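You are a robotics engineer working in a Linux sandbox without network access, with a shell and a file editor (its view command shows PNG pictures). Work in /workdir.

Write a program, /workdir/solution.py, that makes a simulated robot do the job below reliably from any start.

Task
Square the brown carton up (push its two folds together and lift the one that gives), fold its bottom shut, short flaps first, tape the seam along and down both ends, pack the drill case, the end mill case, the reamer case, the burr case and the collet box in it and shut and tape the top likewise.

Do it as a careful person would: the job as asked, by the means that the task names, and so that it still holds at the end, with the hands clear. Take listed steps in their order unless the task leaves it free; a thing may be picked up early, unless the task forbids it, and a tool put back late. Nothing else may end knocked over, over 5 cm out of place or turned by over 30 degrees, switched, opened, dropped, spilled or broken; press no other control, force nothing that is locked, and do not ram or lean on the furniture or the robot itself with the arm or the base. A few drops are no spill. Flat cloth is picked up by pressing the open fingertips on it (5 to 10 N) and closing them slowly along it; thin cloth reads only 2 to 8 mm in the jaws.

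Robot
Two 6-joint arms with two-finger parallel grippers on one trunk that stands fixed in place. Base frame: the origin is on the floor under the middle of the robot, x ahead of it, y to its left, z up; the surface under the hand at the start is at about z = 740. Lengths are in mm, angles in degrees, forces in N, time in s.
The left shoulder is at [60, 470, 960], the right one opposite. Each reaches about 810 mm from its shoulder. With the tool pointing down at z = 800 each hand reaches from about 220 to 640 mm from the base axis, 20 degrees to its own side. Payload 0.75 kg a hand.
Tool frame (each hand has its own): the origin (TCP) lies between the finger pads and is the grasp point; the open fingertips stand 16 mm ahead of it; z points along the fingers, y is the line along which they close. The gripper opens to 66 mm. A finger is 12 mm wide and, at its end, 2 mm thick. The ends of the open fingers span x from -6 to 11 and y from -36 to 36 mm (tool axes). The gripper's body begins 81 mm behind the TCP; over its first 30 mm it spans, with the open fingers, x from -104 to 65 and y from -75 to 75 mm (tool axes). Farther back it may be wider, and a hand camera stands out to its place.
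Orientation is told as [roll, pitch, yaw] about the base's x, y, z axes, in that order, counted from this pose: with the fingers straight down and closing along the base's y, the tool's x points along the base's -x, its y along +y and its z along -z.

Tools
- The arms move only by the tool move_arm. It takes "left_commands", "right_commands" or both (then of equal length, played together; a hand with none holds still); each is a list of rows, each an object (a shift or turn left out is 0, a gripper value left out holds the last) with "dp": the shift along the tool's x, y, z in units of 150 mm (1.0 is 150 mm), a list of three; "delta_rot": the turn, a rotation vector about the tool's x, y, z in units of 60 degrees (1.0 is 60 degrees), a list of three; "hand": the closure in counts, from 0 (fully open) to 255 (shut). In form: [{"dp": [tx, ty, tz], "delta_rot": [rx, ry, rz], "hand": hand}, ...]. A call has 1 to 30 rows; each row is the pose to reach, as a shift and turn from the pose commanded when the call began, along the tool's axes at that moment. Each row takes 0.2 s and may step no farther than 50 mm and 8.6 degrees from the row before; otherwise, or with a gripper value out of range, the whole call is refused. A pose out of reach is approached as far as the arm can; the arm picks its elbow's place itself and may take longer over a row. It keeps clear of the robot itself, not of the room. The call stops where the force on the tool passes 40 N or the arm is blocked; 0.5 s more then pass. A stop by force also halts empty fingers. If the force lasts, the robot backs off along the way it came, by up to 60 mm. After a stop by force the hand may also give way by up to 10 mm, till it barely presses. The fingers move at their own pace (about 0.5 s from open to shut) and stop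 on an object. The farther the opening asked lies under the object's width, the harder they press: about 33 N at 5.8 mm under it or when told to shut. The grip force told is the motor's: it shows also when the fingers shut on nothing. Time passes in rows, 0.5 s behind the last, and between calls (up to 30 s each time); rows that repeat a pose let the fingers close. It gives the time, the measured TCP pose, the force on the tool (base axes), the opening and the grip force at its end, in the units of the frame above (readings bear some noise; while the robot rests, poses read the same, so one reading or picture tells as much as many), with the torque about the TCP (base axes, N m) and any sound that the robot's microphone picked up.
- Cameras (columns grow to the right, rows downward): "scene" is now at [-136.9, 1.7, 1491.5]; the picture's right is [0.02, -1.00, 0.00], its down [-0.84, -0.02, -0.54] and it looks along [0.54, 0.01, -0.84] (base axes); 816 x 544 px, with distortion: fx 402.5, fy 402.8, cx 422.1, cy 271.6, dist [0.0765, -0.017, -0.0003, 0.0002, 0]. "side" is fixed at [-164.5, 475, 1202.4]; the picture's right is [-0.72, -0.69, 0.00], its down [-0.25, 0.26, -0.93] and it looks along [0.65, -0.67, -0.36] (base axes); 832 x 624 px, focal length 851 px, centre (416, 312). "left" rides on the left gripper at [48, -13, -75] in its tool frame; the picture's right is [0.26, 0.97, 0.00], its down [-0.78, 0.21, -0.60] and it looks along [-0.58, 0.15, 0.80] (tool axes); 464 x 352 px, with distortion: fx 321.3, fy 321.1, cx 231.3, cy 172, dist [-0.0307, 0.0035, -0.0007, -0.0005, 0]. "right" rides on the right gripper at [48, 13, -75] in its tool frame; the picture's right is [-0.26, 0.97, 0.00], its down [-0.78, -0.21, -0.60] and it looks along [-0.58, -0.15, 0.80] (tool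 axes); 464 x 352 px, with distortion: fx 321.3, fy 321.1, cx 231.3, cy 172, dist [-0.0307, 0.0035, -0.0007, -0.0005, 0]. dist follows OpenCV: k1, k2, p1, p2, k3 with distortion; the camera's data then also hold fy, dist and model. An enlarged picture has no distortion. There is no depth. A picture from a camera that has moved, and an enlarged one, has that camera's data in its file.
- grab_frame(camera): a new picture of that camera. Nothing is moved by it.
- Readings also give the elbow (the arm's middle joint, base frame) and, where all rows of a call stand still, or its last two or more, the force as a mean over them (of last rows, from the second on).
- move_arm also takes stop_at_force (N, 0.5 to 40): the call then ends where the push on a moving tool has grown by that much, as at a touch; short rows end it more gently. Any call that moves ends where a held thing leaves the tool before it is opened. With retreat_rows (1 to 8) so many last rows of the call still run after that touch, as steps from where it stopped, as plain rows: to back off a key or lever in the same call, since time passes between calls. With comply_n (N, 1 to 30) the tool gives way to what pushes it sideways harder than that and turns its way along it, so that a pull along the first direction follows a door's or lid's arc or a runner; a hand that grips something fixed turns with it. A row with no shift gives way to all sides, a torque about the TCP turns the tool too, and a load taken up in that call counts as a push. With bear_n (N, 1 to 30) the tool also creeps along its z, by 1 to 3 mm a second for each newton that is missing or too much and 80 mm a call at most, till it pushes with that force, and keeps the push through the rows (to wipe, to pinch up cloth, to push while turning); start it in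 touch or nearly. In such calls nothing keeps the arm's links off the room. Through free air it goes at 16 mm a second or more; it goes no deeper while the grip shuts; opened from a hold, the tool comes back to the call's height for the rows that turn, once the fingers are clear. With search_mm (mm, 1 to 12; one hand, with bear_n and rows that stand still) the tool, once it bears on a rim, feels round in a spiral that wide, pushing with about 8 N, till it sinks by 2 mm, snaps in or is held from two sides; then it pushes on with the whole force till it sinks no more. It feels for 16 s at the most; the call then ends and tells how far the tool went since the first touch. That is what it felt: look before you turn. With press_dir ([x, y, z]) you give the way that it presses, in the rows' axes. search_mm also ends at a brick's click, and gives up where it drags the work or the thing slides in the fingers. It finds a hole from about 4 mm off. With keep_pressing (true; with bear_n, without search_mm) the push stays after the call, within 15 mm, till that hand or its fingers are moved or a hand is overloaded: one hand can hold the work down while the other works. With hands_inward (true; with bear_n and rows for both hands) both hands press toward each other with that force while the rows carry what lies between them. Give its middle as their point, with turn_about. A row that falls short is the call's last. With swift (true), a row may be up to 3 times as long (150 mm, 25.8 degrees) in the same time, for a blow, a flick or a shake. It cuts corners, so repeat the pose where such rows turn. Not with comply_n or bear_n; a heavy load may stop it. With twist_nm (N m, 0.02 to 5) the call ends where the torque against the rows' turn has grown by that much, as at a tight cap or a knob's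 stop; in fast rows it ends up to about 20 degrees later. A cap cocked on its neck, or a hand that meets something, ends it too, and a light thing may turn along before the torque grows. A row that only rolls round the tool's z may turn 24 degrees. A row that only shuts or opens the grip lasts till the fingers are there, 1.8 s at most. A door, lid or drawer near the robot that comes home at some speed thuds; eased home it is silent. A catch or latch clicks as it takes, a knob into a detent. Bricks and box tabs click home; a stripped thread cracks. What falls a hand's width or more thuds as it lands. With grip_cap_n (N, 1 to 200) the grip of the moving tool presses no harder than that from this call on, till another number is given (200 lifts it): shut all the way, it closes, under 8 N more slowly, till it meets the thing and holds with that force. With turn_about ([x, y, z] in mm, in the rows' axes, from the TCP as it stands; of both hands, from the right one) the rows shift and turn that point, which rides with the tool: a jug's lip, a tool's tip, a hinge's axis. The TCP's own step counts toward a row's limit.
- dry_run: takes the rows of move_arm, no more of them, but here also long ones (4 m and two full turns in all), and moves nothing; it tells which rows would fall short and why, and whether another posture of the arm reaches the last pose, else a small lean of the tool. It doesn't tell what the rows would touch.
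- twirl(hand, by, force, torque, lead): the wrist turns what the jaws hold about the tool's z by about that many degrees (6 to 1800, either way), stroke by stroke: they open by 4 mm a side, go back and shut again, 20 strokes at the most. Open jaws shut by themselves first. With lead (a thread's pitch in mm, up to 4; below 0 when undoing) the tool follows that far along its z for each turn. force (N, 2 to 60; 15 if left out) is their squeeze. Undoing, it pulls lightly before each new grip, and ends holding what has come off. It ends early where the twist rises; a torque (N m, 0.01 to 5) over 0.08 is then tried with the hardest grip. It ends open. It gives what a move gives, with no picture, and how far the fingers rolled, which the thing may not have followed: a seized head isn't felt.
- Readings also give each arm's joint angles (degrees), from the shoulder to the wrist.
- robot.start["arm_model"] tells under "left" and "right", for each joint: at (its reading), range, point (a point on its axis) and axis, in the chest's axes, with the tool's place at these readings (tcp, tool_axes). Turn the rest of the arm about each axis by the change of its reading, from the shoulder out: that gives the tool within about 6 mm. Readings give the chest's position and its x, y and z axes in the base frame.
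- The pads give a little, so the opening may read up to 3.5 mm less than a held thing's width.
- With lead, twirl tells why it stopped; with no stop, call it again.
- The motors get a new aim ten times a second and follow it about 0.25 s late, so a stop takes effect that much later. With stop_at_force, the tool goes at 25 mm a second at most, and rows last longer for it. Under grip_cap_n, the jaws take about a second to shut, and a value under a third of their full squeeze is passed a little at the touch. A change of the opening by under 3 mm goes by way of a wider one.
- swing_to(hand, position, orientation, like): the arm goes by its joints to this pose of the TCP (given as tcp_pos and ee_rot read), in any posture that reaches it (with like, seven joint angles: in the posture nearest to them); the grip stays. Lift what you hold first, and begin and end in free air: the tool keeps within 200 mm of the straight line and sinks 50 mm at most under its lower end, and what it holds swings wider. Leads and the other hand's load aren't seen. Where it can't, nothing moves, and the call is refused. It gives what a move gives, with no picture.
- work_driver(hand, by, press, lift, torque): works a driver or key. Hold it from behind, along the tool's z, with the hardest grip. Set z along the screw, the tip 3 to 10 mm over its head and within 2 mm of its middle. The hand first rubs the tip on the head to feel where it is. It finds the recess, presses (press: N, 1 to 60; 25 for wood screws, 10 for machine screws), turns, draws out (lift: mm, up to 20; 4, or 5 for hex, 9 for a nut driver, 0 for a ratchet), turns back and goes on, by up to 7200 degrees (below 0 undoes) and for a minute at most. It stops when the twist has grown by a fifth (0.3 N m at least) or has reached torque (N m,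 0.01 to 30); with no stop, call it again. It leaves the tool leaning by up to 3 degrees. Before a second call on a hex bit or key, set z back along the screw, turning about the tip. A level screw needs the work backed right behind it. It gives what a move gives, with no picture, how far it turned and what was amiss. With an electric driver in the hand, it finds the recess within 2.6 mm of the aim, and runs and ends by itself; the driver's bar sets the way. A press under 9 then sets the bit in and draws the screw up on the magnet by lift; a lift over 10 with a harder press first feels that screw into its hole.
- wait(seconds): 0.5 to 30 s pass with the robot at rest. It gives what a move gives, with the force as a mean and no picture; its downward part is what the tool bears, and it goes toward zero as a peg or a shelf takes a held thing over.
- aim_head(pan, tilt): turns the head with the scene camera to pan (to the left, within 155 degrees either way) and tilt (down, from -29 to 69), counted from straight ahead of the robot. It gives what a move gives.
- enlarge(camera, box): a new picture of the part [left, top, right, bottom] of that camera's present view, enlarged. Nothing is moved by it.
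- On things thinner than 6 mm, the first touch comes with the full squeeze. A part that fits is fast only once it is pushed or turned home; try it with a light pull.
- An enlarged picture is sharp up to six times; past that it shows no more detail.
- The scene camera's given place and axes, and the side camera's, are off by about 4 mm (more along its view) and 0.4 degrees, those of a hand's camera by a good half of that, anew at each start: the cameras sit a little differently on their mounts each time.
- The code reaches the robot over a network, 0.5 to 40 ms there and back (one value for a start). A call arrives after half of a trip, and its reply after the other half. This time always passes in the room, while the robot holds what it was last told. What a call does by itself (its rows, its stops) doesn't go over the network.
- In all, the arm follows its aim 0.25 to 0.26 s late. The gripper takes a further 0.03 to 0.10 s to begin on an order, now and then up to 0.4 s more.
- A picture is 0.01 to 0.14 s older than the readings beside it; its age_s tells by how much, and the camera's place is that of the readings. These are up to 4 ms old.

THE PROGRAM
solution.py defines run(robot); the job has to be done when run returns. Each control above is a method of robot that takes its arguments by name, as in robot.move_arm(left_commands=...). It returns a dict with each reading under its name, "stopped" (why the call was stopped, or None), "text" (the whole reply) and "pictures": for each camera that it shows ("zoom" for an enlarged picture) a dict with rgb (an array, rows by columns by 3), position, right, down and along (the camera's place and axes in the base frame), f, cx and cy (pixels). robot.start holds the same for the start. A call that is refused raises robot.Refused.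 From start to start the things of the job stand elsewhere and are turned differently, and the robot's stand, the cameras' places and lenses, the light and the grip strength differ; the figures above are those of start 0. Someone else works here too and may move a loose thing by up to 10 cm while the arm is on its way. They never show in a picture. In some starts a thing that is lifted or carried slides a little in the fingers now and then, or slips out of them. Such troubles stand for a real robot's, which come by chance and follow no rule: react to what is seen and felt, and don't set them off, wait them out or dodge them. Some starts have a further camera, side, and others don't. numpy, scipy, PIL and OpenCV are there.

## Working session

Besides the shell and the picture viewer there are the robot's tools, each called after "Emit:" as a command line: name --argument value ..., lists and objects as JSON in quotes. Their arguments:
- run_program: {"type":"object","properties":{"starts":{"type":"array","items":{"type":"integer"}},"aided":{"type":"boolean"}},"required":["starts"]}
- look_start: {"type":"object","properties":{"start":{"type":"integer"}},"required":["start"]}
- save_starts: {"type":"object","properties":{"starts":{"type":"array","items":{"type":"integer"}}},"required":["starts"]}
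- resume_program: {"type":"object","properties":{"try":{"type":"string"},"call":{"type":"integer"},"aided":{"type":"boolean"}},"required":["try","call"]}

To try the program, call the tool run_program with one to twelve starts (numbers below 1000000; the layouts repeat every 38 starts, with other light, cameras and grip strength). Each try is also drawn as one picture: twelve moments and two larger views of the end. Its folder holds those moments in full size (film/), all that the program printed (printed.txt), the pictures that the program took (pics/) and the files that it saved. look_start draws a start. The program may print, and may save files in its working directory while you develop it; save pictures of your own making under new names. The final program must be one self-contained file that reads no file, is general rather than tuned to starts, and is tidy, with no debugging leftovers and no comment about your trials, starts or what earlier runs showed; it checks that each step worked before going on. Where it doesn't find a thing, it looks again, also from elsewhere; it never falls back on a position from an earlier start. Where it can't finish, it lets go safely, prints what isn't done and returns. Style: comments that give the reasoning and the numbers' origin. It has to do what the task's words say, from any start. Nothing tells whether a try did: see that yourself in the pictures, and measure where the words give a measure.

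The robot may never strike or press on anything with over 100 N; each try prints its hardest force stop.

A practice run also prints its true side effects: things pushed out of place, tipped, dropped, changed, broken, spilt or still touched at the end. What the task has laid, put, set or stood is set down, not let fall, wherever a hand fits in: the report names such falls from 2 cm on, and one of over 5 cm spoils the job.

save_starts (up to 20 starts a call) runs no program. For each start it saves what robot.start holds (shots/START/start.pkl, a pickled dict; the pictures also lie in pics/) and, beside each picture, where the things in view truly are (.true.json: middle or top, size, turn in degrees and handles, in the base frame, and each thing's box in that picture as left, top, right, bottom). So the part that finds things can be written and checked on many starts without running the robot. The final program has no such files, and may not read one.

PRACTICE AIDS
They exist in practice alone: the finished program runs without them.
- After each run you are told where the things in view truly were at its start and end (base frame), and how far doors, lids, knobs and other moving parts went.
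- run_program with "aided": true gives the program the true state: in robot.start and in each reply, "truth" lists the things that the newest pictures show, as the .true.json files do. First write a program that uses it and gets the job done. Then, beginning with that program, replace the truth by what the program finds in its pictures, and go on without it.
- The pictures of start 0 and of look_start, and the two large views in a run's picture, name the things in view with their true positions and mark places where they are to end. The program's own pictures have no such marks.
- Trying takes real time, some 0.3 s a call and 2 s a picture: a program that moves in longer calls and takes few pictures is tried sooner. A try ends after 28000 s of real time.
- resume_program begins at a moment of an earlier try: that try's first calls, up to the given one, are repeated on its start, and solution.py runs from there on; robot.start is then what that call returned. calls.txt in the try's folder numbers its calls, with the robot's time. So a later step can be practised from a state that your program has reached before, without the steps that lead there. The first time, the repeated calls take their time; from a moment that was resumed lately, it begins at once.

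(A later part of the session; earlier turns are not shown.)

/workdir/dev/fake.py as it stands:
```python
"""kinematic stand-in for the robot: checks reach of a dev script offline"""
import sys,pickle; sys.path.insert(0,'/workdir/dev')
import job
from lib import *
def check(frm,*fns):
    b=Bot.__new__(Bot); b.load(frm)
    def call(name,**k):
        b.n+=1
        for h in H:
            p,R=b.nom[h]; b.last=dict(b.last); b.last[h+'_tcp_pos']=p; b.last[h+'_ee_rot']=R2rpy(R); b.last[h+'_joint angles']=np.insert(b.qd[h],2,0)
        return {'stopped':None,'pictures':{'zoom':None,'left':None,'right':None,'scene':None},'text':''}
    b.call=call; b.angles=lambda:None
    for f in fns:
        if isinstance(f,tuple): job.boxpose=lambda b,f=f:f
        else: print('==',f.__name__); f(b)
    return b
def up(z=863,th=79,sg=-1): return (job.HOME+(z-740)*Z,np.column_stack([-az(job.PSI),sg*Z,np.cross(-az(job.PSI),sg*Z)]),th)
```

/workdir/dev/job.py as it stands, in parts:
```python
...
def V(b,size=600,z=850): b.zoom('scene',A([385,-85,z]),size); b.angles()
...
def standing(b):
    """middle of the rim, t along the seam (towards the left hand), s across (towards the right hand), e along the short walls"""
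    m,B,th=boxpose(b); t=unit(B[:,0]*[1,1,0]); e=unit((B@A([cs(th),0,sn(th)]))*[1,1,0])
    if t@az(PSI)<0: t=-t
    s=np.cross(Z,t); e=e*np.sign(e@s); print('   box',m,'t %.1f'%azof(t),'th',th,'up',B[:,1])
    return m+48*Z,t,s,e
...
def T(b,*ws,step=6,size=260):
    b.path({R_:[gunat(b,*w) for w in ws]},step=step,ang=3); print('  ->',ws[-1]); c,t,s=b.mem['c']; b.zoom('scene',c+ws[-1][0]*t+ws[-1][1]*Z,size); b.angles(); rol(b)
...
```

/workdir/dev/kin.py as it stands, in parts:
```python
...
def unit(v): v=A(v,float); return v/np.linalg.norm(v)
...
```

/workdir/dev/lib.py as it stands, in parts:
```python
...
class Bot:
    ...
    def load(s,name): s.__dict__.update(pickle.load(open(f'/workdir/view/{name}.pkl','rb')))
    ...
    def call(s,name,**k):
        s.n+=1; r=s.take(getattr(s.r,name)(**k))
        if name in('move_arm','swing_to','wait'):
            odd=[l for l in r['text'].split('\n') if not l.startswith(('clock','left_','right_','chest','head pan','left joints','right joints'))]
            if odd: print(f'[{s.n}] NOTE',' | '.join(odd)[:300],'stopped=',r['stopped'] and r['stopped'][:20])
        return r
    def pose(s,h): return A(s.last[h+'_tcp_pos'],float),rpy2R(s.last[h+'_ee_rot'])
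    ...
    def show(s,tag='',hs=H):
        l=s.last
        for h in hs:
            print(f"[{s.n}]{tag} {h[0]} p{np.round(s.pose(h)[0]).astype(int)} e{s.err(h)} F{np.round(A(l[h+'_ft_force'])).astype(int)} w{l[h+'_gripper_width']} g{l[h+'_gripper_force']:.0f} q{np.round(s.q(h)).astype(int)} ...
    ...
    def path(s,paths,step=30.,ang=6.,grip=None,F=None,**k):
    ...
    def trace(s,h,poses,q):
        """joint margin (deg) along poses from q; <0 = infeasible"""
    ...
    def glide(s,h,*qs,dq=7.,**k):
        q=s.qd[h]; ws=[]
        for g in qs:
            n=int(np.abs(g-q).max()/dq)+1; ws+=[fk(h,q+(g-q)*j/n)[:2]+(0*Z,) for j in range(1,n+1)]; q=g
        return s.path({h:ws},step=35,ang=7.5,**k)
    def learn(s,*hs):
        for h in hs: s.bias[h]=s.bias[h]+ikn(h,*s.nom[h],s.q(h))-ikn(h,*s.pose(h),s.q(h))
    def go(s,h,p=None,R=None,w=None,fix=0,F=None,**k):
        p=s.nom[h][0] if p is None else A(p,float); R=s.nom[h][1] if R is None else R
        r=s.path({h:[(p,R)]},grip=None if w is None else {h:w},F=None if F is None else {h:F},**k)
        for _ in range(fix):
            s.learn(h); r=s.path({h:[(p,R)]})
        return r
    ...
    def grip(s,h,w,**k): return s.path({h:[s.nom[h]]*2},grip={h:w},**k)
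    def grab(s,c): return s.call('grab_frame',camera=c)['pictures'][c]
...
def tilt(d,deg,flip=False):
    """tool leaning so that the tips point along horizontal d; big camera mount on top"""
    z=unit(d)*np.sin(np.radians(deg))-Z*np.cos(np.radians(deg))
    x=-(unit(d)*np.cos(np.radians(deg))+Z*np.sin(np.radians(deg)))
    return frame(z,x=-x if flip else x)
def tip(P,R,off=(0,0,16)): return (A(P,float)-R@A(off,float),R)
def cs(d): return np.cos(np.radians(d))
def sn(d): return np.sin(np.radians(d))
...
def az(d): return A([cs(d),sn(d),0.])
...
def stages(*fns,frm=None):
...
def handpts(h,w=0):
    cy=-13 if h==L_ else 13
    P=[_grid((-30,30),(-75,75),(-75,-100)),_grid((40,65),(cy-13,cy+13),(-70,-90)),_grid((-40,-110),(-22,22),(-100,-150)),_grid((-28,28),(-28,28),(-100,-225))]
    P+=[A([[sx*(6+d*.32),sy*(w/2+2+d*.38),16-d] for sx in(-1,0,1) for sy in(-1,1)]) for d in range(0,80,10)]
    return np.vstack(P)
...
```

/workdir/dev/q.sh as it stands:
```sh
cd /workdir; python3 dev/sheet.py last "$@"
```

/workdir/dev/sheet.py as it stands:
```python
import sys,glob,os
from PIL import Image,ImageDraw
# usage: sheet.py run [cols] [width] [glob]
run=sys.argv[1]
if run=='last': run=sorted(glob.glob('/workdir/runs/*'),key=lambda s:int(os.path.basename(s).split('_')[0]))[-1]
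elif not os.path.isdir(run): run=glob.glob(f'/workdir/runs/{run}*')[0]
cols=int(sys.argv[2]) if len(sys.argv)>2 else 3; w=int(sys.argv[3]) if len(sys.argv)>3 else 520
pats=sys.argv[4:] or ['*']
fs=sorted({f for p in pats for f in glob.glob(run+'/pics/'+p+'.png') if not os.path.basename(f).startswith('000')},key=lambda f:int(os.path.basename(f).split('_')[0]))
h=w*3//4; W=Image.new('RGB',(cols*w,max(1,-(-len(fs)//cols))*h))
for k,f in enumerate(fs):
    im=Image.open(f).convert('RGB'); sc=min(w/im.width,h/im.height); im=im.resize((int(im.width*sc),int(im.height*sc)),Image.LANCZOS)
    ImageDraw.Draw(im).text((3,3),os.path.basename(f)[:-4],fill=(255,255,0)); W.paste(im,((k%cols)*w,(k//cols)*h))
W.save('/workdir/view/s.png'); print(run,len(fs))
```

Emit:
resume_program --try "041_start34" --call 173 --aided true

```text
start 34: the program ran to its end; ended at 328 s after 24 calls; force stops 0; side effects: none; picture: runs/042_start34/film.png
truly, at the start (base frame, mm): brown carton middle [416.0, -64.0, 742.0], turned -77.0 degrees; drill case middle [472.0, 144.0, 751.0], turned -87.0 degrees; brown carton inside top [375.0, -74.0, 818.0], turned -77.0 degrees; end mill case middle [502.0, 323.0, 752.0], turned -127.0 degrees; reamer case middle [638.0, 231.0, 753.0], turned 14.0 degrees; burr case middle [320.0, 191.0, 750.0], turned -66.0 degrees; collet box middle [614.0, 320.0, 764.0], turned -37.0 degrees; brown carton left bottom flap middle [330.0, -58.0, 748.0], turned to 0.0 degrees (shut 90.0, open 0.0); brown carton front bottom flap middle [332.0, -84.0, 742.0], turned to 0.0 degrees (shut 90.0, open 0.0); brown carton back bottom flap middle [366.0, -230.0, 751.0], turned to 0.0 degrees (shut 90.0, open 0.0); brown carton left wall middle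 [411.0, -40.0, 748.0], turned to 2.0 degrees (shut 90.0, open 0.0); brown carton back wall middle [450.0, -210.0, 751.0], turned to 178.0 degrees (shut 90.0, open 0.0); brown carton left top flap middle [491.0, -21.0, 748.0], turned to 0.0 degrees (shut 90.0, open 0.0); brown carton front top flap middle [500.0, -45.0, 742.0], turned to 0.0 degrees (shut 90.0, open 0.0); brown carton back top flap middle [534.0, -191.0, 751.0], turned to 0.0 degrees (shut 90.0, open 0.0)
truly, at the end (base frame, mm): brown carton middle [423.0, -7.0, 790.0], turned -90.0 degrees; drill case middle [472.0, 144.0, 751.0], turned -87.0 degrees; end mill case middle [502.0, 323.0, 752.0], turned -127.0 degrees; reamer case middle [638.0, 231.0, 753.0], turned 14.0 degrees; burr case middle [320.0, 191.0, 750.0], turned -66.0 degrees; collet box middle [614.0, 320.0, 764.0], turned -37.0 degrees; brown carton back top flap middle [233.0, -10.0, 850.0], turned to -72.1 degrees (shut 90.0, open 0.0); brown carton front top flap middle [458.0, -7.0, 852.0], turned to -68.8 degrees (shut 90.0, open 0.0); brown carton left top flap middle [345.0, 93.0, 872.0], turned to 0.0 degrees (shut 90.0, open 0.0); brown carton back wall middle [269.0, -10.0, 790.0], turned to 90.9 degrees (shut 90.0, open 0.0); brown carton right top flap middle [346.0, -111.0, 872.0], turned to -0.0 degrees (shut 90.0, open 0.0); brown carton left wall middle [345.0, 93.0, 790.0], turned to 89.1 degrees (shut 90.0, open 0.0); brown carton right wall middle [346.0, -111.0, 790.0], turned to 89.1 degrees (shut 90.0, open 0.0); brown carton back bottom flap middle [307.0, -10.0, 742.0], turned to 90.0 degrees (shut 90.0, open 0.0); brown carton front bottom flap middle [385.0, -8.0, 742.0], turned to 90.1 degrees (shut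 90.0, open 0.0); brown carton left bottom flap middle [346.0, 55.0, 746.0], turned to 89.8 degrees (shut 90.0, open 0.0)
truly, parts that move: brown carton left bottom flap turns from 90 (shut) to 0 (open) degrees: 0 at the start, 0 to 90.4 on the way, 89.8 at the end; brown carton front bottom flap turns from 90 (shut) to 0 (open) degrees: 0 at the start, 0 to 90.2 on the way, 90.1 at the end; brown carton back bottom flap turns from 90 (shut) to 0 (open) degrees: 0 at the start, 0 to 90.3 on the way, 90 at the end; brown carton left wall turns from 90 (shut) to 0 (open) degrees: 2 at the start, 2 to 89.1 on the way, 89.1 at the end; brown carton back wall turns from 90 (shut) to 0 (open) degrees: 178 at the start, 90.9 to 178 on the way, 90.9 at the end; brown carton left top flap turns from 90 (shut) to 0 (open) degrees: 0 at the start, 0 to 0 on the way, 0 at the end; brown carton front top flap turns from 90 (shut) to 0 (open) degrees: 0 at the start, -120.4 to 0.1 on the way, -68.8 at the end; brown carton back top flap turns from 90 (shut) to 0 (open) degrees: 0 at the start, -125.2 to 1.9 on the way, -72.1 at the end
```

```bash
cd /workdir; cat view/log.txt | cut -c1-170; sh dev/q.sh 4 400
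```

```text
== splay
   box [349.   -4.7 790. ] t 91.2 th 89.1 up [-0. -0.  1.]
[16, 16, 31, 59, 88, 108, 123, 138, 144, 141, 131] [123, 137, 141, 136, 126, 111, 95, 80, 66]
   swing left direct -322 [17. 13.] [  27.    1.  122. -110.  -49.   74.] [48. 33. 64. 18. 65. 45.]
[177] l p[401   5 914] e[-0.4  1.6  4.2] F[1 0 2] w0.0 g9 q[48 35 70 19 57 41] 
[177] r p[299  -2 910] e[ 0.4 -0.8  0.1] F[0 1 2] w64.1 g0 q[  72   32   76  -25   66 -101] 
   T [425.0, -2.0, 790.0] -89.0 90 bbf=90.2 btf=0.9 bw=90.9 fbf=90.2 ftf=0.1 ltf=-0 lw=89.1 rbf=89.8 rtf=-0 rw=89.1 
10 [-0.9 -0.9] [3.7 3.6] [2, -8]
   T [424.0, -3.0, 791.0] -88.0 91 bbf=90.1 btf=-9.7 bw=90.9 fbf=90.2 ftf=-9 lbf=89.8 ltf=-0 lw=89.1 rtf=-0 rw=89.1 
25 [5.4 0.3] [5.8 3.7] [-1, -9]
   T [424.0, -6.0, 790.0] -89.0 90 bbf=90.1 btf=-20.8 bw=90.9 fbf=90.1 ftf=-16.2 lbf=89.8 ltf=-0 lw=89.1 rtf=-0 rw=89.1 
40 [7.4 2.5] [8.8 4.7] [-5, -10]
   T [424.0, -6.0, 790.0] -89.0 90 bbf=90.1 btf=-29.3 bw=90.9 fbf=90.1 ftf=-27.5 lbf=89.8 ltf=-0 lw=89.1 rtf=-0 rw=89.1 
55 [-1.   2.3] [8.4 5.7] [-3, -8]
   T [424.0, -6.0, 790.0] -89.0 90 bbf=90.1 btf=-47 bw=90.9 fbf=90.1 ftf=-52.3 lbf=89.8 ltf=-0 lw=89.1 rtf=-0 rw=89.1 
70 [-1.3 -0.1] [7.9 5.6] [-3, -7]
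   T [424.0, -6.0, 790.0] -89.0 90 bbf=90.1 btf=-66.1 bw=90.9 fbf=90.1 ftf=-68.2 lbf=89.8 ltf=-0 lw=89.1 rtf=-0 rw=89.1 
85 [-3.2 -3.8] [6.6 4.1] [-2, -7]
   T [424.0, -6.0, 790.0] -89.0 90 bbf=90.1 btf=-87.7 bw=90.9 fbf=90.1 ftf=-85.7 lbf=89.8 ltf=0 lw=89.1 rtf=-0 rw=89.1 
100 [-2.5 -2.2] [5.6 3.2] [-2, -7]
   T [424.0, -6.0, 790.0] -89.0 90 bbf=90.1 btf=-103.9 bw=90.9 fbf=90.1 ftf=-102.3 lbf=89.8 ltf=0 lw=89.1 rtf=-0 rw=89.1 
115 [-2.1 -2.9] [4.8 3. ] [-2, -7]
   T [423.0, -6.0, 790.0] -89.0 90 bbf=90.1 btf=-124.5 bw=90.9 fbf=90.1 ftf=-119 lbf=89.8 ltf=0 lw=89.1 rbf=89.8 rtf=-0 
   T [423.0, -7.0, 790.0] -90.0 90 bbf=90 btf=-72.1 bw=90.9 fbf=90.1 ftf=-68.8 lbf=89.8 ltf=0 lw=89.1 rtf=-0 rw=89.1 
SAVED splay at call 197
/workdir/runs/042_start34 11
```

View /workdir/view/s.png

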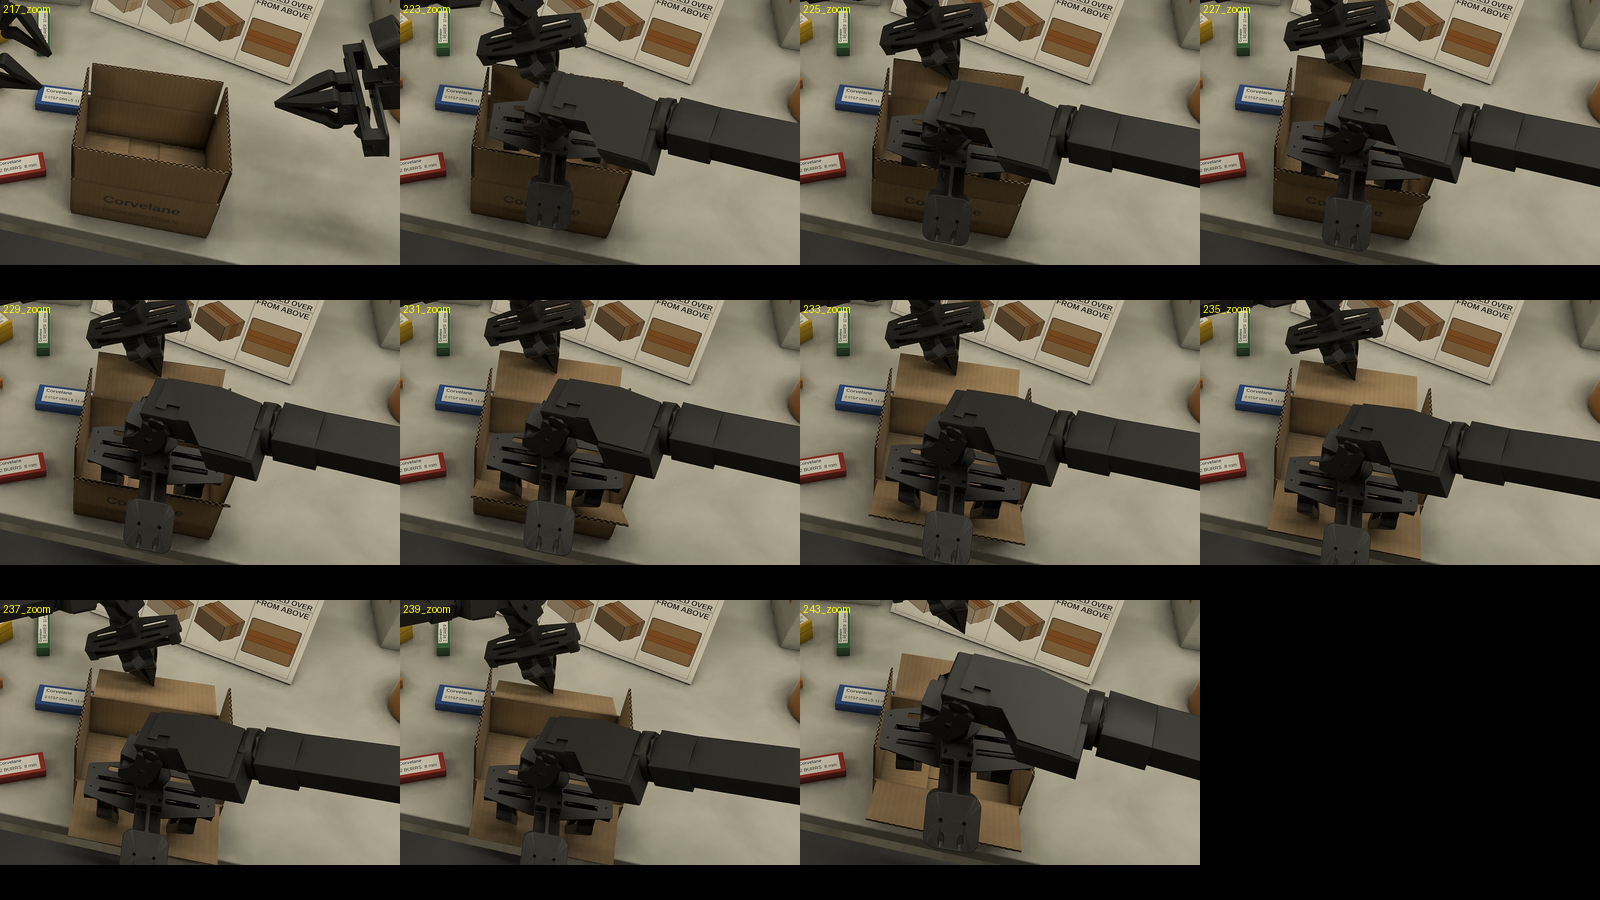

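```bash
cd /workdir; cat >> dev/job.py <<'EOF'
CASES={'drill case':(110,45,22),'end mill case':(105,40,24),'reamer case':(120,26,26),'burr case':(85,36,20),'collet box':(45,45,48)}
SLOT={'drill case':(-56,-8,0,22),'end mill case':(56,-8,0,-22),'reamer case':(0,-5,0,0),'burr case':(0,22,26,0),'collet box':(0,-46,26,0)}
def shell(c,t,s,lf=-60):
    """walls and flaps as boxes (middle, axes, half size); c = middle of the rim"""
    o=[]
    for sg in (1,-1):
        o.append((c+sg*102*t+9*Z,np.column_stack([t,s,Z]),A([2,75,57+2]))); o[-1]=(c+sg*102*t-16*Z,o[-1][1],A([2,75,82]))
        o.append((c+sg*77*s-48*Z,np.column_stack([t,s,Z]),A([102,2,50])))
        u=Z*cs(lf)-sg*s*sn(lf); o.append((c+sg*77*s+38*u,np.column_stack([t,np.cross(u,t),u]),A([100,2,38])))
    return o
def clear(P,boxes):
    d=999
    for m,B,hs in boxes:
        q=np.abs((P-m)@B)-hs; d=min(d,(np.linalg.norm(np.maximum(q,0),axis=1)+np.minimum(q.max(1),0)).min())
    return d
def graspat(C,d,dims,th):
    off=min(20,dims[0]/2-22); R=tilt(d,th); P=A([*C[:2],740+max(8,dims[2]-30)])+off*d
    return tip(P+5*d,R)
def inbox(c,t,s,name,rel,up=0,k=1):
    tt,ss,zz,ro=SLOT[name]; G=rot(s,-ro*k*np.sign(np.cross(s,Z)@t)*-1)@np.column_stack([-s,t*np.sign(np.cross(Z,-s)@t),Z])
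    B=c+tt*k*t+ss*s+(-92+zz+up+CASES[name][1]/2*abs(sn(ro*k)))*Z
    return B+G@rel[0],G@rel[1]
def pack(b,names=CASES):
    b.go(R_,(330,-250,1050),R0) 
    for name in names:
        b.grab('scene'); c,t,s,e=standing(b); dims=CASES[name]; T=b.truth[name]; C=A([*T['centre'][:2],740.]); box=shell(c,t,s,-68)
        others=[(A(b.truth[n]['centre']),rot(Z,b.truth[n]['yaw']),A(v)/2) for n,v in CASES.items() if n!=name]
        best=[]
        for k in range(0,360,180 if dims[0]>50 else 90):
            d=az(T['yaw']+k)
            for th in (10,15,20,25):
                p,R=graspat(C,d,dims,th); G=np.column_stack([d,np.cross(Z,d),Z]); rel=(G.T@(p-C),G.T@R)
                for h in H:
                    q=ik(h,p,R)[0][0]; lift=p+120*Z+60*unit((SH[h]-p)*[1,1,0])
                    rm=b.trace(h,[(p+50*Z,R),(lift,R)],q)
                    if rm<0: continue
                    ws=[inbox(c,t,s,name,rel,175,0),inbox(c,t,s,name,rel,50,0),inbox(c,t,s,name,rel,30),inbox(c,t,s,name,rel)]
                    rm=min(rm,b.trace(h,ws,ik(h,*ws[0])[0][0]))
                    cl=min(clear(p+u*Z+handpts(h,66)@R.T,box+others) for u in (0,40,80)); ci=[clear(w[0]+handpts(h,dims[1])@w[1].T,box) for w in ws]
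                    best.append((min(rm*2,cl,*ci),h,k,th,round(rm),round(cl),np.round(ci),p,R,rel,ws,lift))
        best.sort(key=lambda x:-x[0]); print(name); [print('  ',x[:7]) for x in best[:3]]
        _,h,k,th,_,_,_,p,R,rel,ws,lift=best[0]
        b.glide(h,ik(h,lift+60*Z,R)[0][0],grip={h:66}); b.go(h,p+45*Z,R,fix=1); b.grab(h); b.go(h,p,R,step=10); b.grip(h,0,grip_cap_n=200); b.show('',[h])
        b.path({h:[(p+50*Z,R),(lift,R)]}); b.glide(h,ik(h,lift+60*Z,R)[0][0],ik(h,*ws[0])[0][0]); b.learn(h); b.show('',[h])
        b.path({h:ws[1:3]},step=15); b.learn(h); b.path({h:ws[3:]},step=6); b.show('',[h]); V(b,400,800); print(b.now.get(name))
        b.grip(h,dims[1]+8); b.path({h:ws[2::-1]},step=20); b.glide(h,ik(h,A([330,220,1020.]),R0)[0][0]); V(b,400,800); print(b.now.get(name))
EOF
cat > /tmp/c.py <<'EOF'
import sys; sys.path.insert(0,'/workdir/dev')
from fake import *
import job
from job import *
b=check('splay'); b.zoom=lambda *a:None; b.grab=lambda *a:None
job.pack(b)
EOF
python3 /tmp/c.py 2>&1| cut -c1-200 | grep -v "^{'name\|^None"
cat > solution.py <<'EOF'
import sys; sys.path.insert(0,'/workdir/dev')
from job import *
run=stages(pack,frm='splay')
EOF
```

```text
Traceback (most recent call last):
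  File "/tmp/c.py", line 6, in <module>
    job.pack(b)
    ~~~~~~~~^^^
  File "/workdir/dev/job.py", line 329, in pack
    b.go(R_,(330,-250,1050),R0)
    ~~~~^^^^^^^^^^^^^^^^^^^^^^^
  File "/workdir/dev/lib.py", line 115, in go
    r=s.path({h:[(p,R)]},grip=None if w is None else {h:w},F=None if F is None else {h:F},**k)
  File "/workdir/dev/lib.py", line 56, in path
    rows[h]+=[s.tocmd(h,cur[h][0]+(p-cur[h][0])*j/m,cur[h][1]@Rot.from_rotvec(rv*j/m).as_matrix(),cf[h]+(nf[h]-cf[h])*j/m) for j in range(1,m+1)]
              ~~~~~~~^^^^^^^^^^^^^^^^^^^^^^^^^^^^^^^^^^^^^^^^^^^^^^^^^^^^^^^^^^^^^^^^^^^^^^^^^^^^^^^^^^^^^^^^^^^^^^^^^^^^^
  File "/workdir/dev/lib.py", line 41, in tocmd
    if ik(h,p,R)[1]<0 or (q<LIM[:,0]).any() or (q>LIM[:,1]).any() or np.abs(q-s.qd[h]).max()>40: raise ValueError(f'reach {h} {p} {q} slack {ik(h,p,R)[1]:.0f}')
                                                                                                 ^^^^^^^^^^^^^^^^^^^^^^^^^^^^^^^^^^^^^^^^^^^^^^^^^^^^^^^^^^^^^^^
ValueError: reach right [ 260.6  -93.1 1002.9] [ 64.8   6.8  93.3  -6.6  69.6 179.4] slack 149
```

```bash
cd /workdir; sed -i 's/    b.go(R_,(330,-250,1050),R0) $/    b.glide(R_,ik(R_,A([330,-280,1050.]),R0)[0][0]); b.glide(L_,ik(L_,A([330,280,1050.]),R0)[0][0])/' dev/job.py; python3 /tmp/c.py 2>&1| cut -c1-200 | grep -v "^{'name\|^None"
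```

```text
   box [345.8  -8.7 789.9] t 90.3 th 89.1 up [-0. -0.  1.]
drill case
   (np.float64(7.477042709260189), 'left', 0, 15, 21, 10, array([79., 25.,  7.,  7.]))
   (np.float64(5.647743320984512), 'left', 0, 20, 21, 14, array([78., 25.,  6.,  6.]))
   (np.float64(4.418938692977504), 'left', 0, 10, 19, 4, array([79., 25.,  9.,  9.]))
[205] l p[473 123 763] e[0. 0. 0.] F[-5  5 -2] w0.0 g9 q[ 36  46  78  16  47 -61] 
[207] l p[375  -9 944] e[0. 0. 0.] F[-5  5 -2] w0.0 g9 q[ 61  42  48 -13  82  63] 
[209] l p[375 -56 776] e[0. 0. 0.] F[-5  5 -2] w0.0 g9 q[60 49 71 -5 33 67] 
   box [345.8  -8.7 789.9] t 90.3 th 89.1 up [-0. -0.  1.]
end mill case
   (np.float64(9.077879540976395), 'left', 0, 10, 8, 37, array([81., 25.,  9.,  9.]))
   (np.float64(9.077879540976367), 'left', 180, 10, 8, 20, array([81., 25.,  9.,  9.]))
   (np.float64(7.477042709260218), 'left', 0, 15, 11, 31, array([81., 25.,  7.,  7.]))
[217] l p[489 305 764] e[0. 0. 0.] F[-5  5 -2] w0.0 g9 q[  17   40   90   12   55 -117] 
[219] l p[376  -9 945] e[0. 0. 0.] F[-5  5 -2] w0.0 g9 q[60 45 42 -9 88 60] 
[221] l p[376  39 775] e[0. 0. 0.] F[-5  5 -2] w0.0 g9 q[ 61  62  46 -19  87  63] 
   box [345.8  -8.7 789.9] t 90.3 th 89.1 up [-0. -0.  1.]
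reamer case
   (np.float64(7.66584445639508), 'left', 0, 20, 7, 10, array([87., 25., 15.,  8.]))
   (np.float64(1.2924580981035536), 'left', 0, 25, 11, 11, array([86., 17.,  7.,  1.]))
   (np.float64(0.8285554701428737), 'left', 0, 15, 0, 8, array([87., 25., 22., 15.]))
[229] l p[657 236 763] e[0. 0. 0.] F[-5  5 -2] w0.0 g9 q[ 25  65  40 -15  60  45] 
[231] l p[370  -9 944] e[0. 0. 0.] F[-5  5 -2] w0.0 g9 q[ 63  40  55 -18  77  66] 
[233] l p[370  -9 769] e[0. 0. 0.] F[-5  5 -2] w0.0 g9 q[ 63  52  67 -22  55  75] 
   box [345.8  -8.7 789.9] t 90.3 th 89.1 up [-0. -0.  1.]
burr case
   (np.float64(12.679248002693518), 'left', 180, 10, 11, 43, array([94., 27., 25., 13.]))
   (np.float64(3.7565412675833123), 'left', 180, 15, 9, 35, array([94., 26., 25.,  4.]))
   (np.float64(0.18491787245312086), 'left', 0, 20, 23, 6, array([94., 25., 22.,  0.]))
[241] l p[311 211 764] e[0. 0. 0.] F[-5  5 -2] w0.0 g9 q[ 48  30 110  -4  49 165] 
[243] l p[346  -9 971] e[0. 0. 0.] F[-5  5 -2] w0.0 g9 q[62 41 45 -9 89 62] 
[245] l p[346  -9 796] e[0. 0. 0.] F[-5  5 -2] w0.0 g9 q[ 62  49  65 -10  62  67] 
   box [345.8  -8.7 789.9] t 90.3 th 89.1 up [-0. -0.  1.]
collet box
   (np.float64(18.062153277780126), 'left', 90, 25, 18, 29, array([95., 18., 18., 18.]))
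   (np.float64(18.06215327778005), 'left', 0, 25, 21, 44, array([95., 18., 18., 18.]))
   (np.float64(17.861844275284522), 'left', 0, 20, 20, 47, array([96., 18., 18., 18.]))
[253] l p[613 319 773] e[0. 0. 0.] F[-5  5 -2] w0.0 g9 q[ 24  54  62 -28  61  90] 
[255] l p[391  -9 979] e[0. 0. 0.] F[-5  5 -2] w0.0 g9 q[ 63  40  48 -22  81  65] 
[257] l p[391  -9 804] e[0. 0. 0.] F[-5  5 -2] w0.0 g9 q[ 63  49  66 -27  56  76] 
```

Emit:
resume_program --try "042_start34" --call 197 --aided true

```text
start 34: the program ran to its end; ended at 343 s after 6 calls; force stops 0; side effects: none; picture: runs/043_start34/film.png
truly, at the start (base frame, mm): brown carton middle [416.0, -64.0, 742.0], turned -77.0 degrees; drill case middle [472.0, 144.0, 751.0], turned -87.0 degrees; brown carton inside top [375.0, -74.0, 818.0], turned -77.0 degrees; end mill case middle [502.0, 323.0, 752.0], turned -127.0 degrees; reamer case middle [638.0, 231.0, 753.0], turned 14.0 degrees; burr case middle [320.0, 191.0, 750.0], turned -66.0 degrees; collet box middle [614.0, 320.0, 764.0], turned -37.0 degrees; brown carton left bottom flap middle [330.0, -58.0, 748.0], turned to 0.0 degrees (shut 90.0, open 0.0); brown carton front bottom flap middle [332.0, -84.0, 742.0], turned to 0.0 degrees (shut 90.0, open 0.0); brown carton back bottom flap middle [366.0, -230.0, 751.0], turned to 0.0 degrees (shut 90.0, open 0.0); brown carton left wall middle [411.0, -40.0, 748.0], turned to 2.0 degrees (shut 90.0, open 0.0); brown carton back wall middle [450.0, -210.0, 751.0], turned to 178.0 degrees (shut 90.0, open 0.0); brown carton left top flap middle [491.0, -21.0, 748.0], turned to 0.0 degrees (shut 90.0, open 0.0); brown carton front top flap middle [500.0, -45.0, 742.0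], turned to 0.0 degrees (shut 90.0, open 0.0); brown carton back top flap middle [534.0, -191.0, 751.0], turned to 0.0 degrees (shut 90.0, open 0.0)
truly, at the end (base frame, mm): brown carton middle [355.0, 3.0, 790.0], turned -87.0 degrees; drill case middle [472.0, 144.0, 751.0], turned -87.0 degrees; end mill case middle [502.0, 323.0, 752.0], turned -127.0 degrees; reamer case middle [638.0, 231.0, 753.0], turned 14.0 degrees; burr case middle [320.0, 191.0, 750.0], turned -66.0 degrees; collet box middle [614.0, 320.0, 764.0], turned -37.0 degrees; brown carton right top flap middle [284.0, -104.0, 872.0], turned to -0.0 degrees (shut 90.0, open 0.0); brown carton front top flap middle [355.0, 3.0, 876.0], turned to 0.1 degrees (shut 90.0, open 0.0); brown carton left top flap middle [273.0, 100.0, 872.0], turned to -0.0 degrees (shut 90.0, open 0.0); brown carton right wall middle [284.0, -104.0, 790.0], turned to 89.1 degrees (shut 90.0, open 0.0); leaflet middle [759.0, -80.0, 873.0], turned -107.0 degrees; brown carton back top flap middle [201.0, -7.0, 876.0], turned to -1.2 degrees (shut 90.0, open 0.0); brown carton left wall middle [273.0, 100.0, 790.0], turned to 89.1 degrees (shut 90.0, open 0.0); brown carton front bottom flap middle [317.0, 1.0, 742.0], turned to 90.1 degrees (shut 90.0, open 0.0); brown carton right bottom flap middle [281.0, -66.0, 745.0], turned to 89.8 degrees (shut 90.0, open 0.0); brown carton left bottom flap middle [276.0, 61.0, 745.0], turned to 89.8 degrees (shut 90.0, open 0.0)
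truly, parts that move: brown carton left bottom flap turns from 90 (shut) to 0 (open) degrees: 0 at the start, 0 to 89.8 on the way, 89.8 at the end; brown carton front bottom flap turns from 90 (shut) to 0 (open) degrees: 0 at the start, 0 to 90.2 on the way, 90.1 at the end; brown carton back bottom flap turns from 90 (shut) to 0 (open) degrees: 0 at the start, 0 to 90.2 on the way, 90 at the end; brown carton left wall turns from 90 (shut) to 0 (open) degrees: 2 at the start, 2 to 89.1 on the way, 89.1 at the end; brown carton back wall turns from 90 (shut) to 0 (open) degrees: 178 at the start, 90.9 to 178 on the way, 90.9 at the end; brown carton left top flap turns from 90 (shut) to 0 (open) degrees: 0 at the start, 0 to 0 on the way, -0 at the end; brown carton front top flap turns from 90 (shut) to 0 (open) degrees: 0 at the start, 0 to 0.1 on the way, 0.1 at the end; brown carton back top flap turns from 90 (shut) to 0 (open) degrees: 0 at the start, -1.2 to 0.9 on the way, -1.2 at the end
```

```bash
cd /workdir; cat view/log.txt | grep -v "^   (np\|^   T" | cut -c1-170; sh dev/q.sh 6 266 '*zoom' '*left'
```

```text
== pack
   box [278.5  -2.  789.8] t 93.0 th 89.1 up [-0.  0.  1.]
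drill case
[203] NOTE left hand out of reach, approached as far as the arm can: row 5 (row 5: joint 6 at its end (1 is at the shoulder); short by 29.0 mm and 1.0 degrees) stopped= N
STOP out of reach
Traceback (most recent call last):
  File "/workdir/dev/lib.py", line 175, in run
    for fn in fns: print('==',fn.__name__); fn(b); b.save(fn.__name__)
                                            ~~^^^
  File "/workdir/dev/job.py", line 348, in pack
    b.glide(h,ik(h,lift+60*Z,R)[0][0],grip={h:66}); b.go(h,p+45*Z,R,fix=1); b.grab(h); b.go(h,p,R,step=10); b.grip(h,0,grip_cap_n=200); b.show('',[h])
                                                    ~~~~^^^^^^^^^^^^^^^^^^
  File "/workdir/dev/lib.py", line 115, in go
    r=s.path({h:[(p,R)]},grip=None if w is None else {h:w},F=None if F is None else {h:F},**k)
  File "/workdir/dev/lib.py", line 78, in path
    s.nom[h]=s.pose(h); s.qd[h]=s.q(h); s.F[h]=np.zeros(6); s.bias[h]=np.zeros(6); s.fs[h]=np.zeros(6); s.cmd[h]=s.tocmd(h,*s.nom[h],s.F[h])
                                                                                                                 ~~~~~~~^^^^^^^^^^^^^^^^^^^^
  File "/workdir/dev/lib.py", line 41, in tocmd
    if ik(h,p,R)[1]<0 or (q<LIM[:,0]).any() or (q>LIM[:,1]).any() or np.abs(q-s.qd[h]).max()>40: raise ValueError(f'reach {h} {p} {q} slack {ik(h,p,R)[1]:.0f}')
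                                                                                                 ^^^^^^^^^^^^^^^^^^^^^^^^^^^^^^^^^^^^^^^^^^^^^^^^^^^^^^^^^^^^^^^
ValueError: reach left [ 548.2  100.8 1017.3] [  32.3   20.4   91.5 -112.1  -16.1  175.9] slack 142
/workdir/runs/043_start34 1
```

View /workdir/view/s.png

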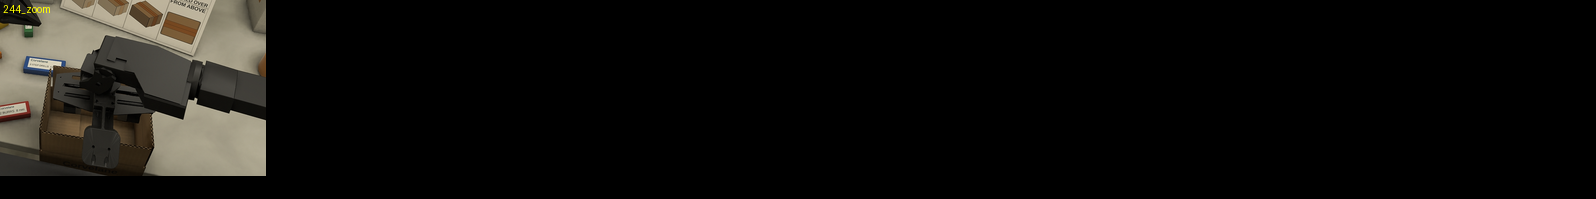

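```bash
cd /workdir; paste <(sed -n 170,182p runs/042_start34/calls.txt) <(sed -n 170,182p runs/043_start34/calls.txt); head -3 runs/043_start34/calls.txt; cat runs/043_start34/printed.txt | head; tail -7 runs/043_start34/calls.txt; tail -3 runs/042_start34/calls.txt
```

```text
170 295.2 s enlarge	170 295.2 s enlarge
171 297.9 s move_arm	171 297.9 s move_arm
172 299.7 s move_arm	172 299.7 s move_arm
173 299.7 s enlarge	173 299.7 s enlarge
174 303.1 s swing_to	174 300.0 s swing_to
175 304.5 s move_arm	175 301.2 s move_arm
176 309.3 s move_arm	176 306.1 s move_arm
177 310.5 s move_arm	177 307.2 s move_arm
178 310.5 s enlarge	178 307.2 s enlarge
179 311.7 s move_arm	179 308.4 s move_arm
180 311.7 s enlarge	180 308.4 s enlarge
181 312.9 s move_arm	181 309.7 s move_arm
182 312.9 s enlarge	182 309.7 s enlarge
1 2.0 s move_arm
2 3.0 s move_arm
3 3.8 s move_arm
197 324.1 s enlarge
198 330.8 s move_arm
199 333.5 s move_arm
200 336.7 s move_arm
201 336.7 s grab_frame
202 340.9 s move_arm
203 342.6 s move_arm
195 323.7 s wait
196 327.8 s move_arm
197 327.8 s enlarge
```

View /workdir/runs/043_start34/film/00_328s.png

```text
The path /workdir/runs/043_start34/film/00_328s.png does not exist. Please provide a valid path.
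```

```bash
cd /workdir; python3 - <<'EOF'
import json,glob,numpy as np,pickle
names={}
for k in range(38):
    T={}
    for f in glob.glob(f'/workdir/shots/{k}/pics/*.true.json'):
        t=json.load(open(f)); t=t['things'] if isinstance(t,dict) else t
        T.update({x['name']:x for x in t})
    s=pickle.load(open(f'shots/{k}/start.pkl','rb')); p=s['pictures']['scene']
    o=[(n,x['centre'],x['size'],x['yaw'],x.get('tilt')) for n,x in T.items() if not n.startswith('brown') and 'case' not in n and 'collet' not in n and 'gun' not in n]
    g=T.get('blue tape gun')
    if k<38: print(k,np.round(p['position']).astype(int),round(p['f']),p['rgb'].shape[:2],s['head pan, tilt'],np.round(s['left_tcp_pos']).astype(int),np.round(s['right_tcp_pos']).astype(int),o if o else '')
EOF
grep -h -o "leaflet middle[^;]*;\|[a-z ]*parcel[^;]*;" -r runs/*/printed.txt | head
```

```text
0 [-137    2 1492] 402 (544, 816) [1.4, 57.5] [ 349   46 1030] [ 431 -286 1010] 
1 [-136  -23 1497] 406 (544, 816) [-18.1, 53.2] [ 369  661 1057] [ 386 -216 1015] 
2 [-145   17 1486] 384 (544, 816) [15.2, 62.5] [368 197 987] [338 -96 971] 
3 [-126   10 1507] 372 (544, 816) [6.9, 46.1] [ 318  154 1037] [343 -78 974] 
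4 [-142   -6 1486] 357 (544, 816) [-5.0, 61.7] [392 610 934] [ 328 -316  997] 
5 [-138    9 1491] 304 (544, 816) [7.7, 57.9] [396 128 968] [ 404 -280 1026] 
6 [-141  -16 1489] 416 (544, 816) [-14.0, 59.6] [ 349   48 1010] [ 400 -264 1023] 
7 [-140   -9 1489] 394 (544, 816) [-7.7, 59.9] [ 322  146 1051] [ 380 -172  983] 
8 [-133   -2 1496] 332 (544, 816) [-1.4, 54.2] [ 351   34 1023] [ 389 -313 1036] 
9 [-144  -20 1487] 356 (544, 816) [-17.5, 61.4] [287 -14 970] [ 368 -387  996] 
10 [-132    2 1497] 345 (544, 816) [1.1, 53.4] [ 327  135 1040] [ 314 -162 1040] 
11 [-134   -7 1496] 390 (544, 816) [-5.6, 54.3] [ 277   81 1075] [ 372 -188 1012] 
12 [-136  -24 1498] 379 (544, 816) [-18.7, 52.7] [351  27 979] [ 429 -385  996] 
13 [-127    6 1506] 396 (544, 816) [4.0, 46.8] [ 319  152 1054] [ 332 -116 1021] 
14 [-138  -22 1493] 397 (544, 816) [-17.4, 55.8] [348  54 990] [ 382 -299 1057] 
15 [-128  -21 1507] 415 (544, 816) [-15.1, 45.7] [409 559 935] [ 309 -463 1051] 
16 [-139  -23 1494] 386 (544, 816) [-18.8, 55.6] [ 344   73 1008] [ 351 -226 1072] 
17 [-126   13 1508] 353 (544, 816) [9.3, 45.1] [336 105 984] [ 313 -163 1043] 
18 [-140   11 1489] 351 (544, 816) [9.5, 59.3] [ 326  135 1009] [ 379 -170  990] 
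19 [-136   -9 1493] 406 (544, 816) [-7.2, 56.1] [412 770 976] [ 314 -162 1036] 
20 [-126   -4 1507] 371 (544, 816) [-3.2, 45.7] [362 208 981] [ 337 -103 1041] 
21 [-125  -12 1509] 302 (544, 816) [-8.7, 44.7] [ 410  242 1025] [ 331 -120  994] 
22 [-125    4 1508] 397 (544, 816) [2.6, 45.5] [376 180 993] [ 374 -185 1003] 
23 [-129  -23 1507] 314 (544, 816) [-16.2, 45.7] [ 284   48 1075] [ 414 -348 1032] 
24 [-126   -8 1507] 328 (544, 816) [-5.4, 45.8] [386 157 971] [ 264 -118 1070] 
25 [-137   -2 1492] 390 (544, 816) [-2.0, 57.2] [287  -4 945] [ 334 -403 1036] 
26 [-126   13 1507] 363 (544, 816) [9.1, 45.7] [386 158 972] [ 384 -160  973] 
27 [-142   13 1488] 338 (544, 816) [11.5, 60.7] [338 101 996] [ 360 -210  979] 
28 [-139  -38 1501] 326 (544, 816) [-29.1, 50.5] [ 351   28 1025] [ 396 -339  997] [('leaflet', [750.0, -301.0, 873.0], [420.0, 193.0, 265.0], -90.0, 0)]
29 [-138  -14 1491] 415 (544, 816) [-11.6, 57.6] [352  10 993] [ 390 -290 1010] 
30 [-129  -21 1505] 351 (544, 816) [-15.0, 47.1] [352  -1 976] [ 354 -311  990] 
31 [-136   -7 1493] 383 (544, 816) [-5.3, 56.3] [351  19 995] [ 383 -317 1018] 
32 [-130  -18 1503] 415 (544, 816) [-13.2, 49.0] [348  51 966] [ 399 -323  991] 
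33 [-129   12 1503] 414 (544, 816) [9.0, 48.6] [329 128 984] [ 387 -155  978] 
34 [-125   19 1512] 352 (544, 816) [12.9, 42.7] [ 411  284 1024] [ 330 -123  998] 
35 [-139  -11 1490] 304 (544, 816) [-9.0, 58.8] [ 364  204 1025] [ 337 -104 1047] 
36 [-132  -28 1504] 378 (544, 816) [-20.4, 48.0] [398 597 975] [ 346 -313 1034] 
37 [-142    4 1486] 324 (544, 816) [3.6, 62.1] [ 286   36 1037] [ 456 -375  999] 
```

```bash
cd /workdir; cat > solution.py <<'EOF'
import sys; sys.path.insert(0,'/workdir/dev')
from sol import *
import pickle
np.set_printoptions(precision=1,suppress=True,linewidth=200)
def run(robot):
    m=Motion(robot); out=[]
    m.glide({h:[np.r_[m.arms[h].q[0],REST[h][1:3],m.arms[h].q[3:]],REST[h]] for h in HANDS},jaws={h:0 for h in HANDS})
    m.call('aim_head',pan=-8,tilt=50)
    def shot(tag,P=None,size=0):
        r=m.call('grab_frame',camera='scene') if P is None else None
        if P is not None:
            pic=out[0][1]; d=P-pic['position']; z=d@pic['along']; u=pic['cx']+pic['f']*(d@pic['right'])/z; v=pic['cy']+pic['f']*(d@pic['down'])/z; w=size/z*pic['f']/2
            r=m.call('enlarge',camera='scene',box=[int(u-w),int(v-w/1.5),int(u+w),int(v+w/1.5)])
        out.append((tag,list(r['pictures'].values())[0],r.get('truth'),{h:m.pose(h) for h in HANDS})); out[-1]=out[-1][:3]+({h:tuple(p) for h,p in out[-1][3].items()},)
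    shot('all'); shot('left',vec(450,100,750),900); shot('mid',vec(420,-200,750),800); shot('gun',vec(480,-570,760),750)
    for k,(l,r) in enumerate((((vec(330,40,830),-90,60,0),(vec(330,-200,830),90,60,0)),((vec(430,20,830),-80,40,-90),(vec(450,-160,830),100,35,90)),((vec(330,60,830),-60,20,0),(vec(380,-130,830),60,20,0)))):
        P={h:[tip_at(x[0]+60*Z,leaning(heading(x[1]),x[2],x[3])),tip_at(x[0],leaning(heading(x[1]),x[2],x[3]))] for h,x in zip(HANDS,(l,r))}
        m.begin(P); m.follow({h:p[1:] for h,p in P.items()}); shot('tips%d'%k,(l[0]+r[0])/2,420); print([(m.lag(h),m.joints(h)) for h in HANDS])
    for sg in (-1,1,-1,1):
        m.travel({h:np.r_[REST[h][:3],60*sg,50*sg,-100*sg] for h in HANDS}); print([(m.lag(h),m.joints(h)) for h in HANDS])
    pickle.dump(out,open('survey.pkl','wb'))
EOF
```

```text
(no output)
```

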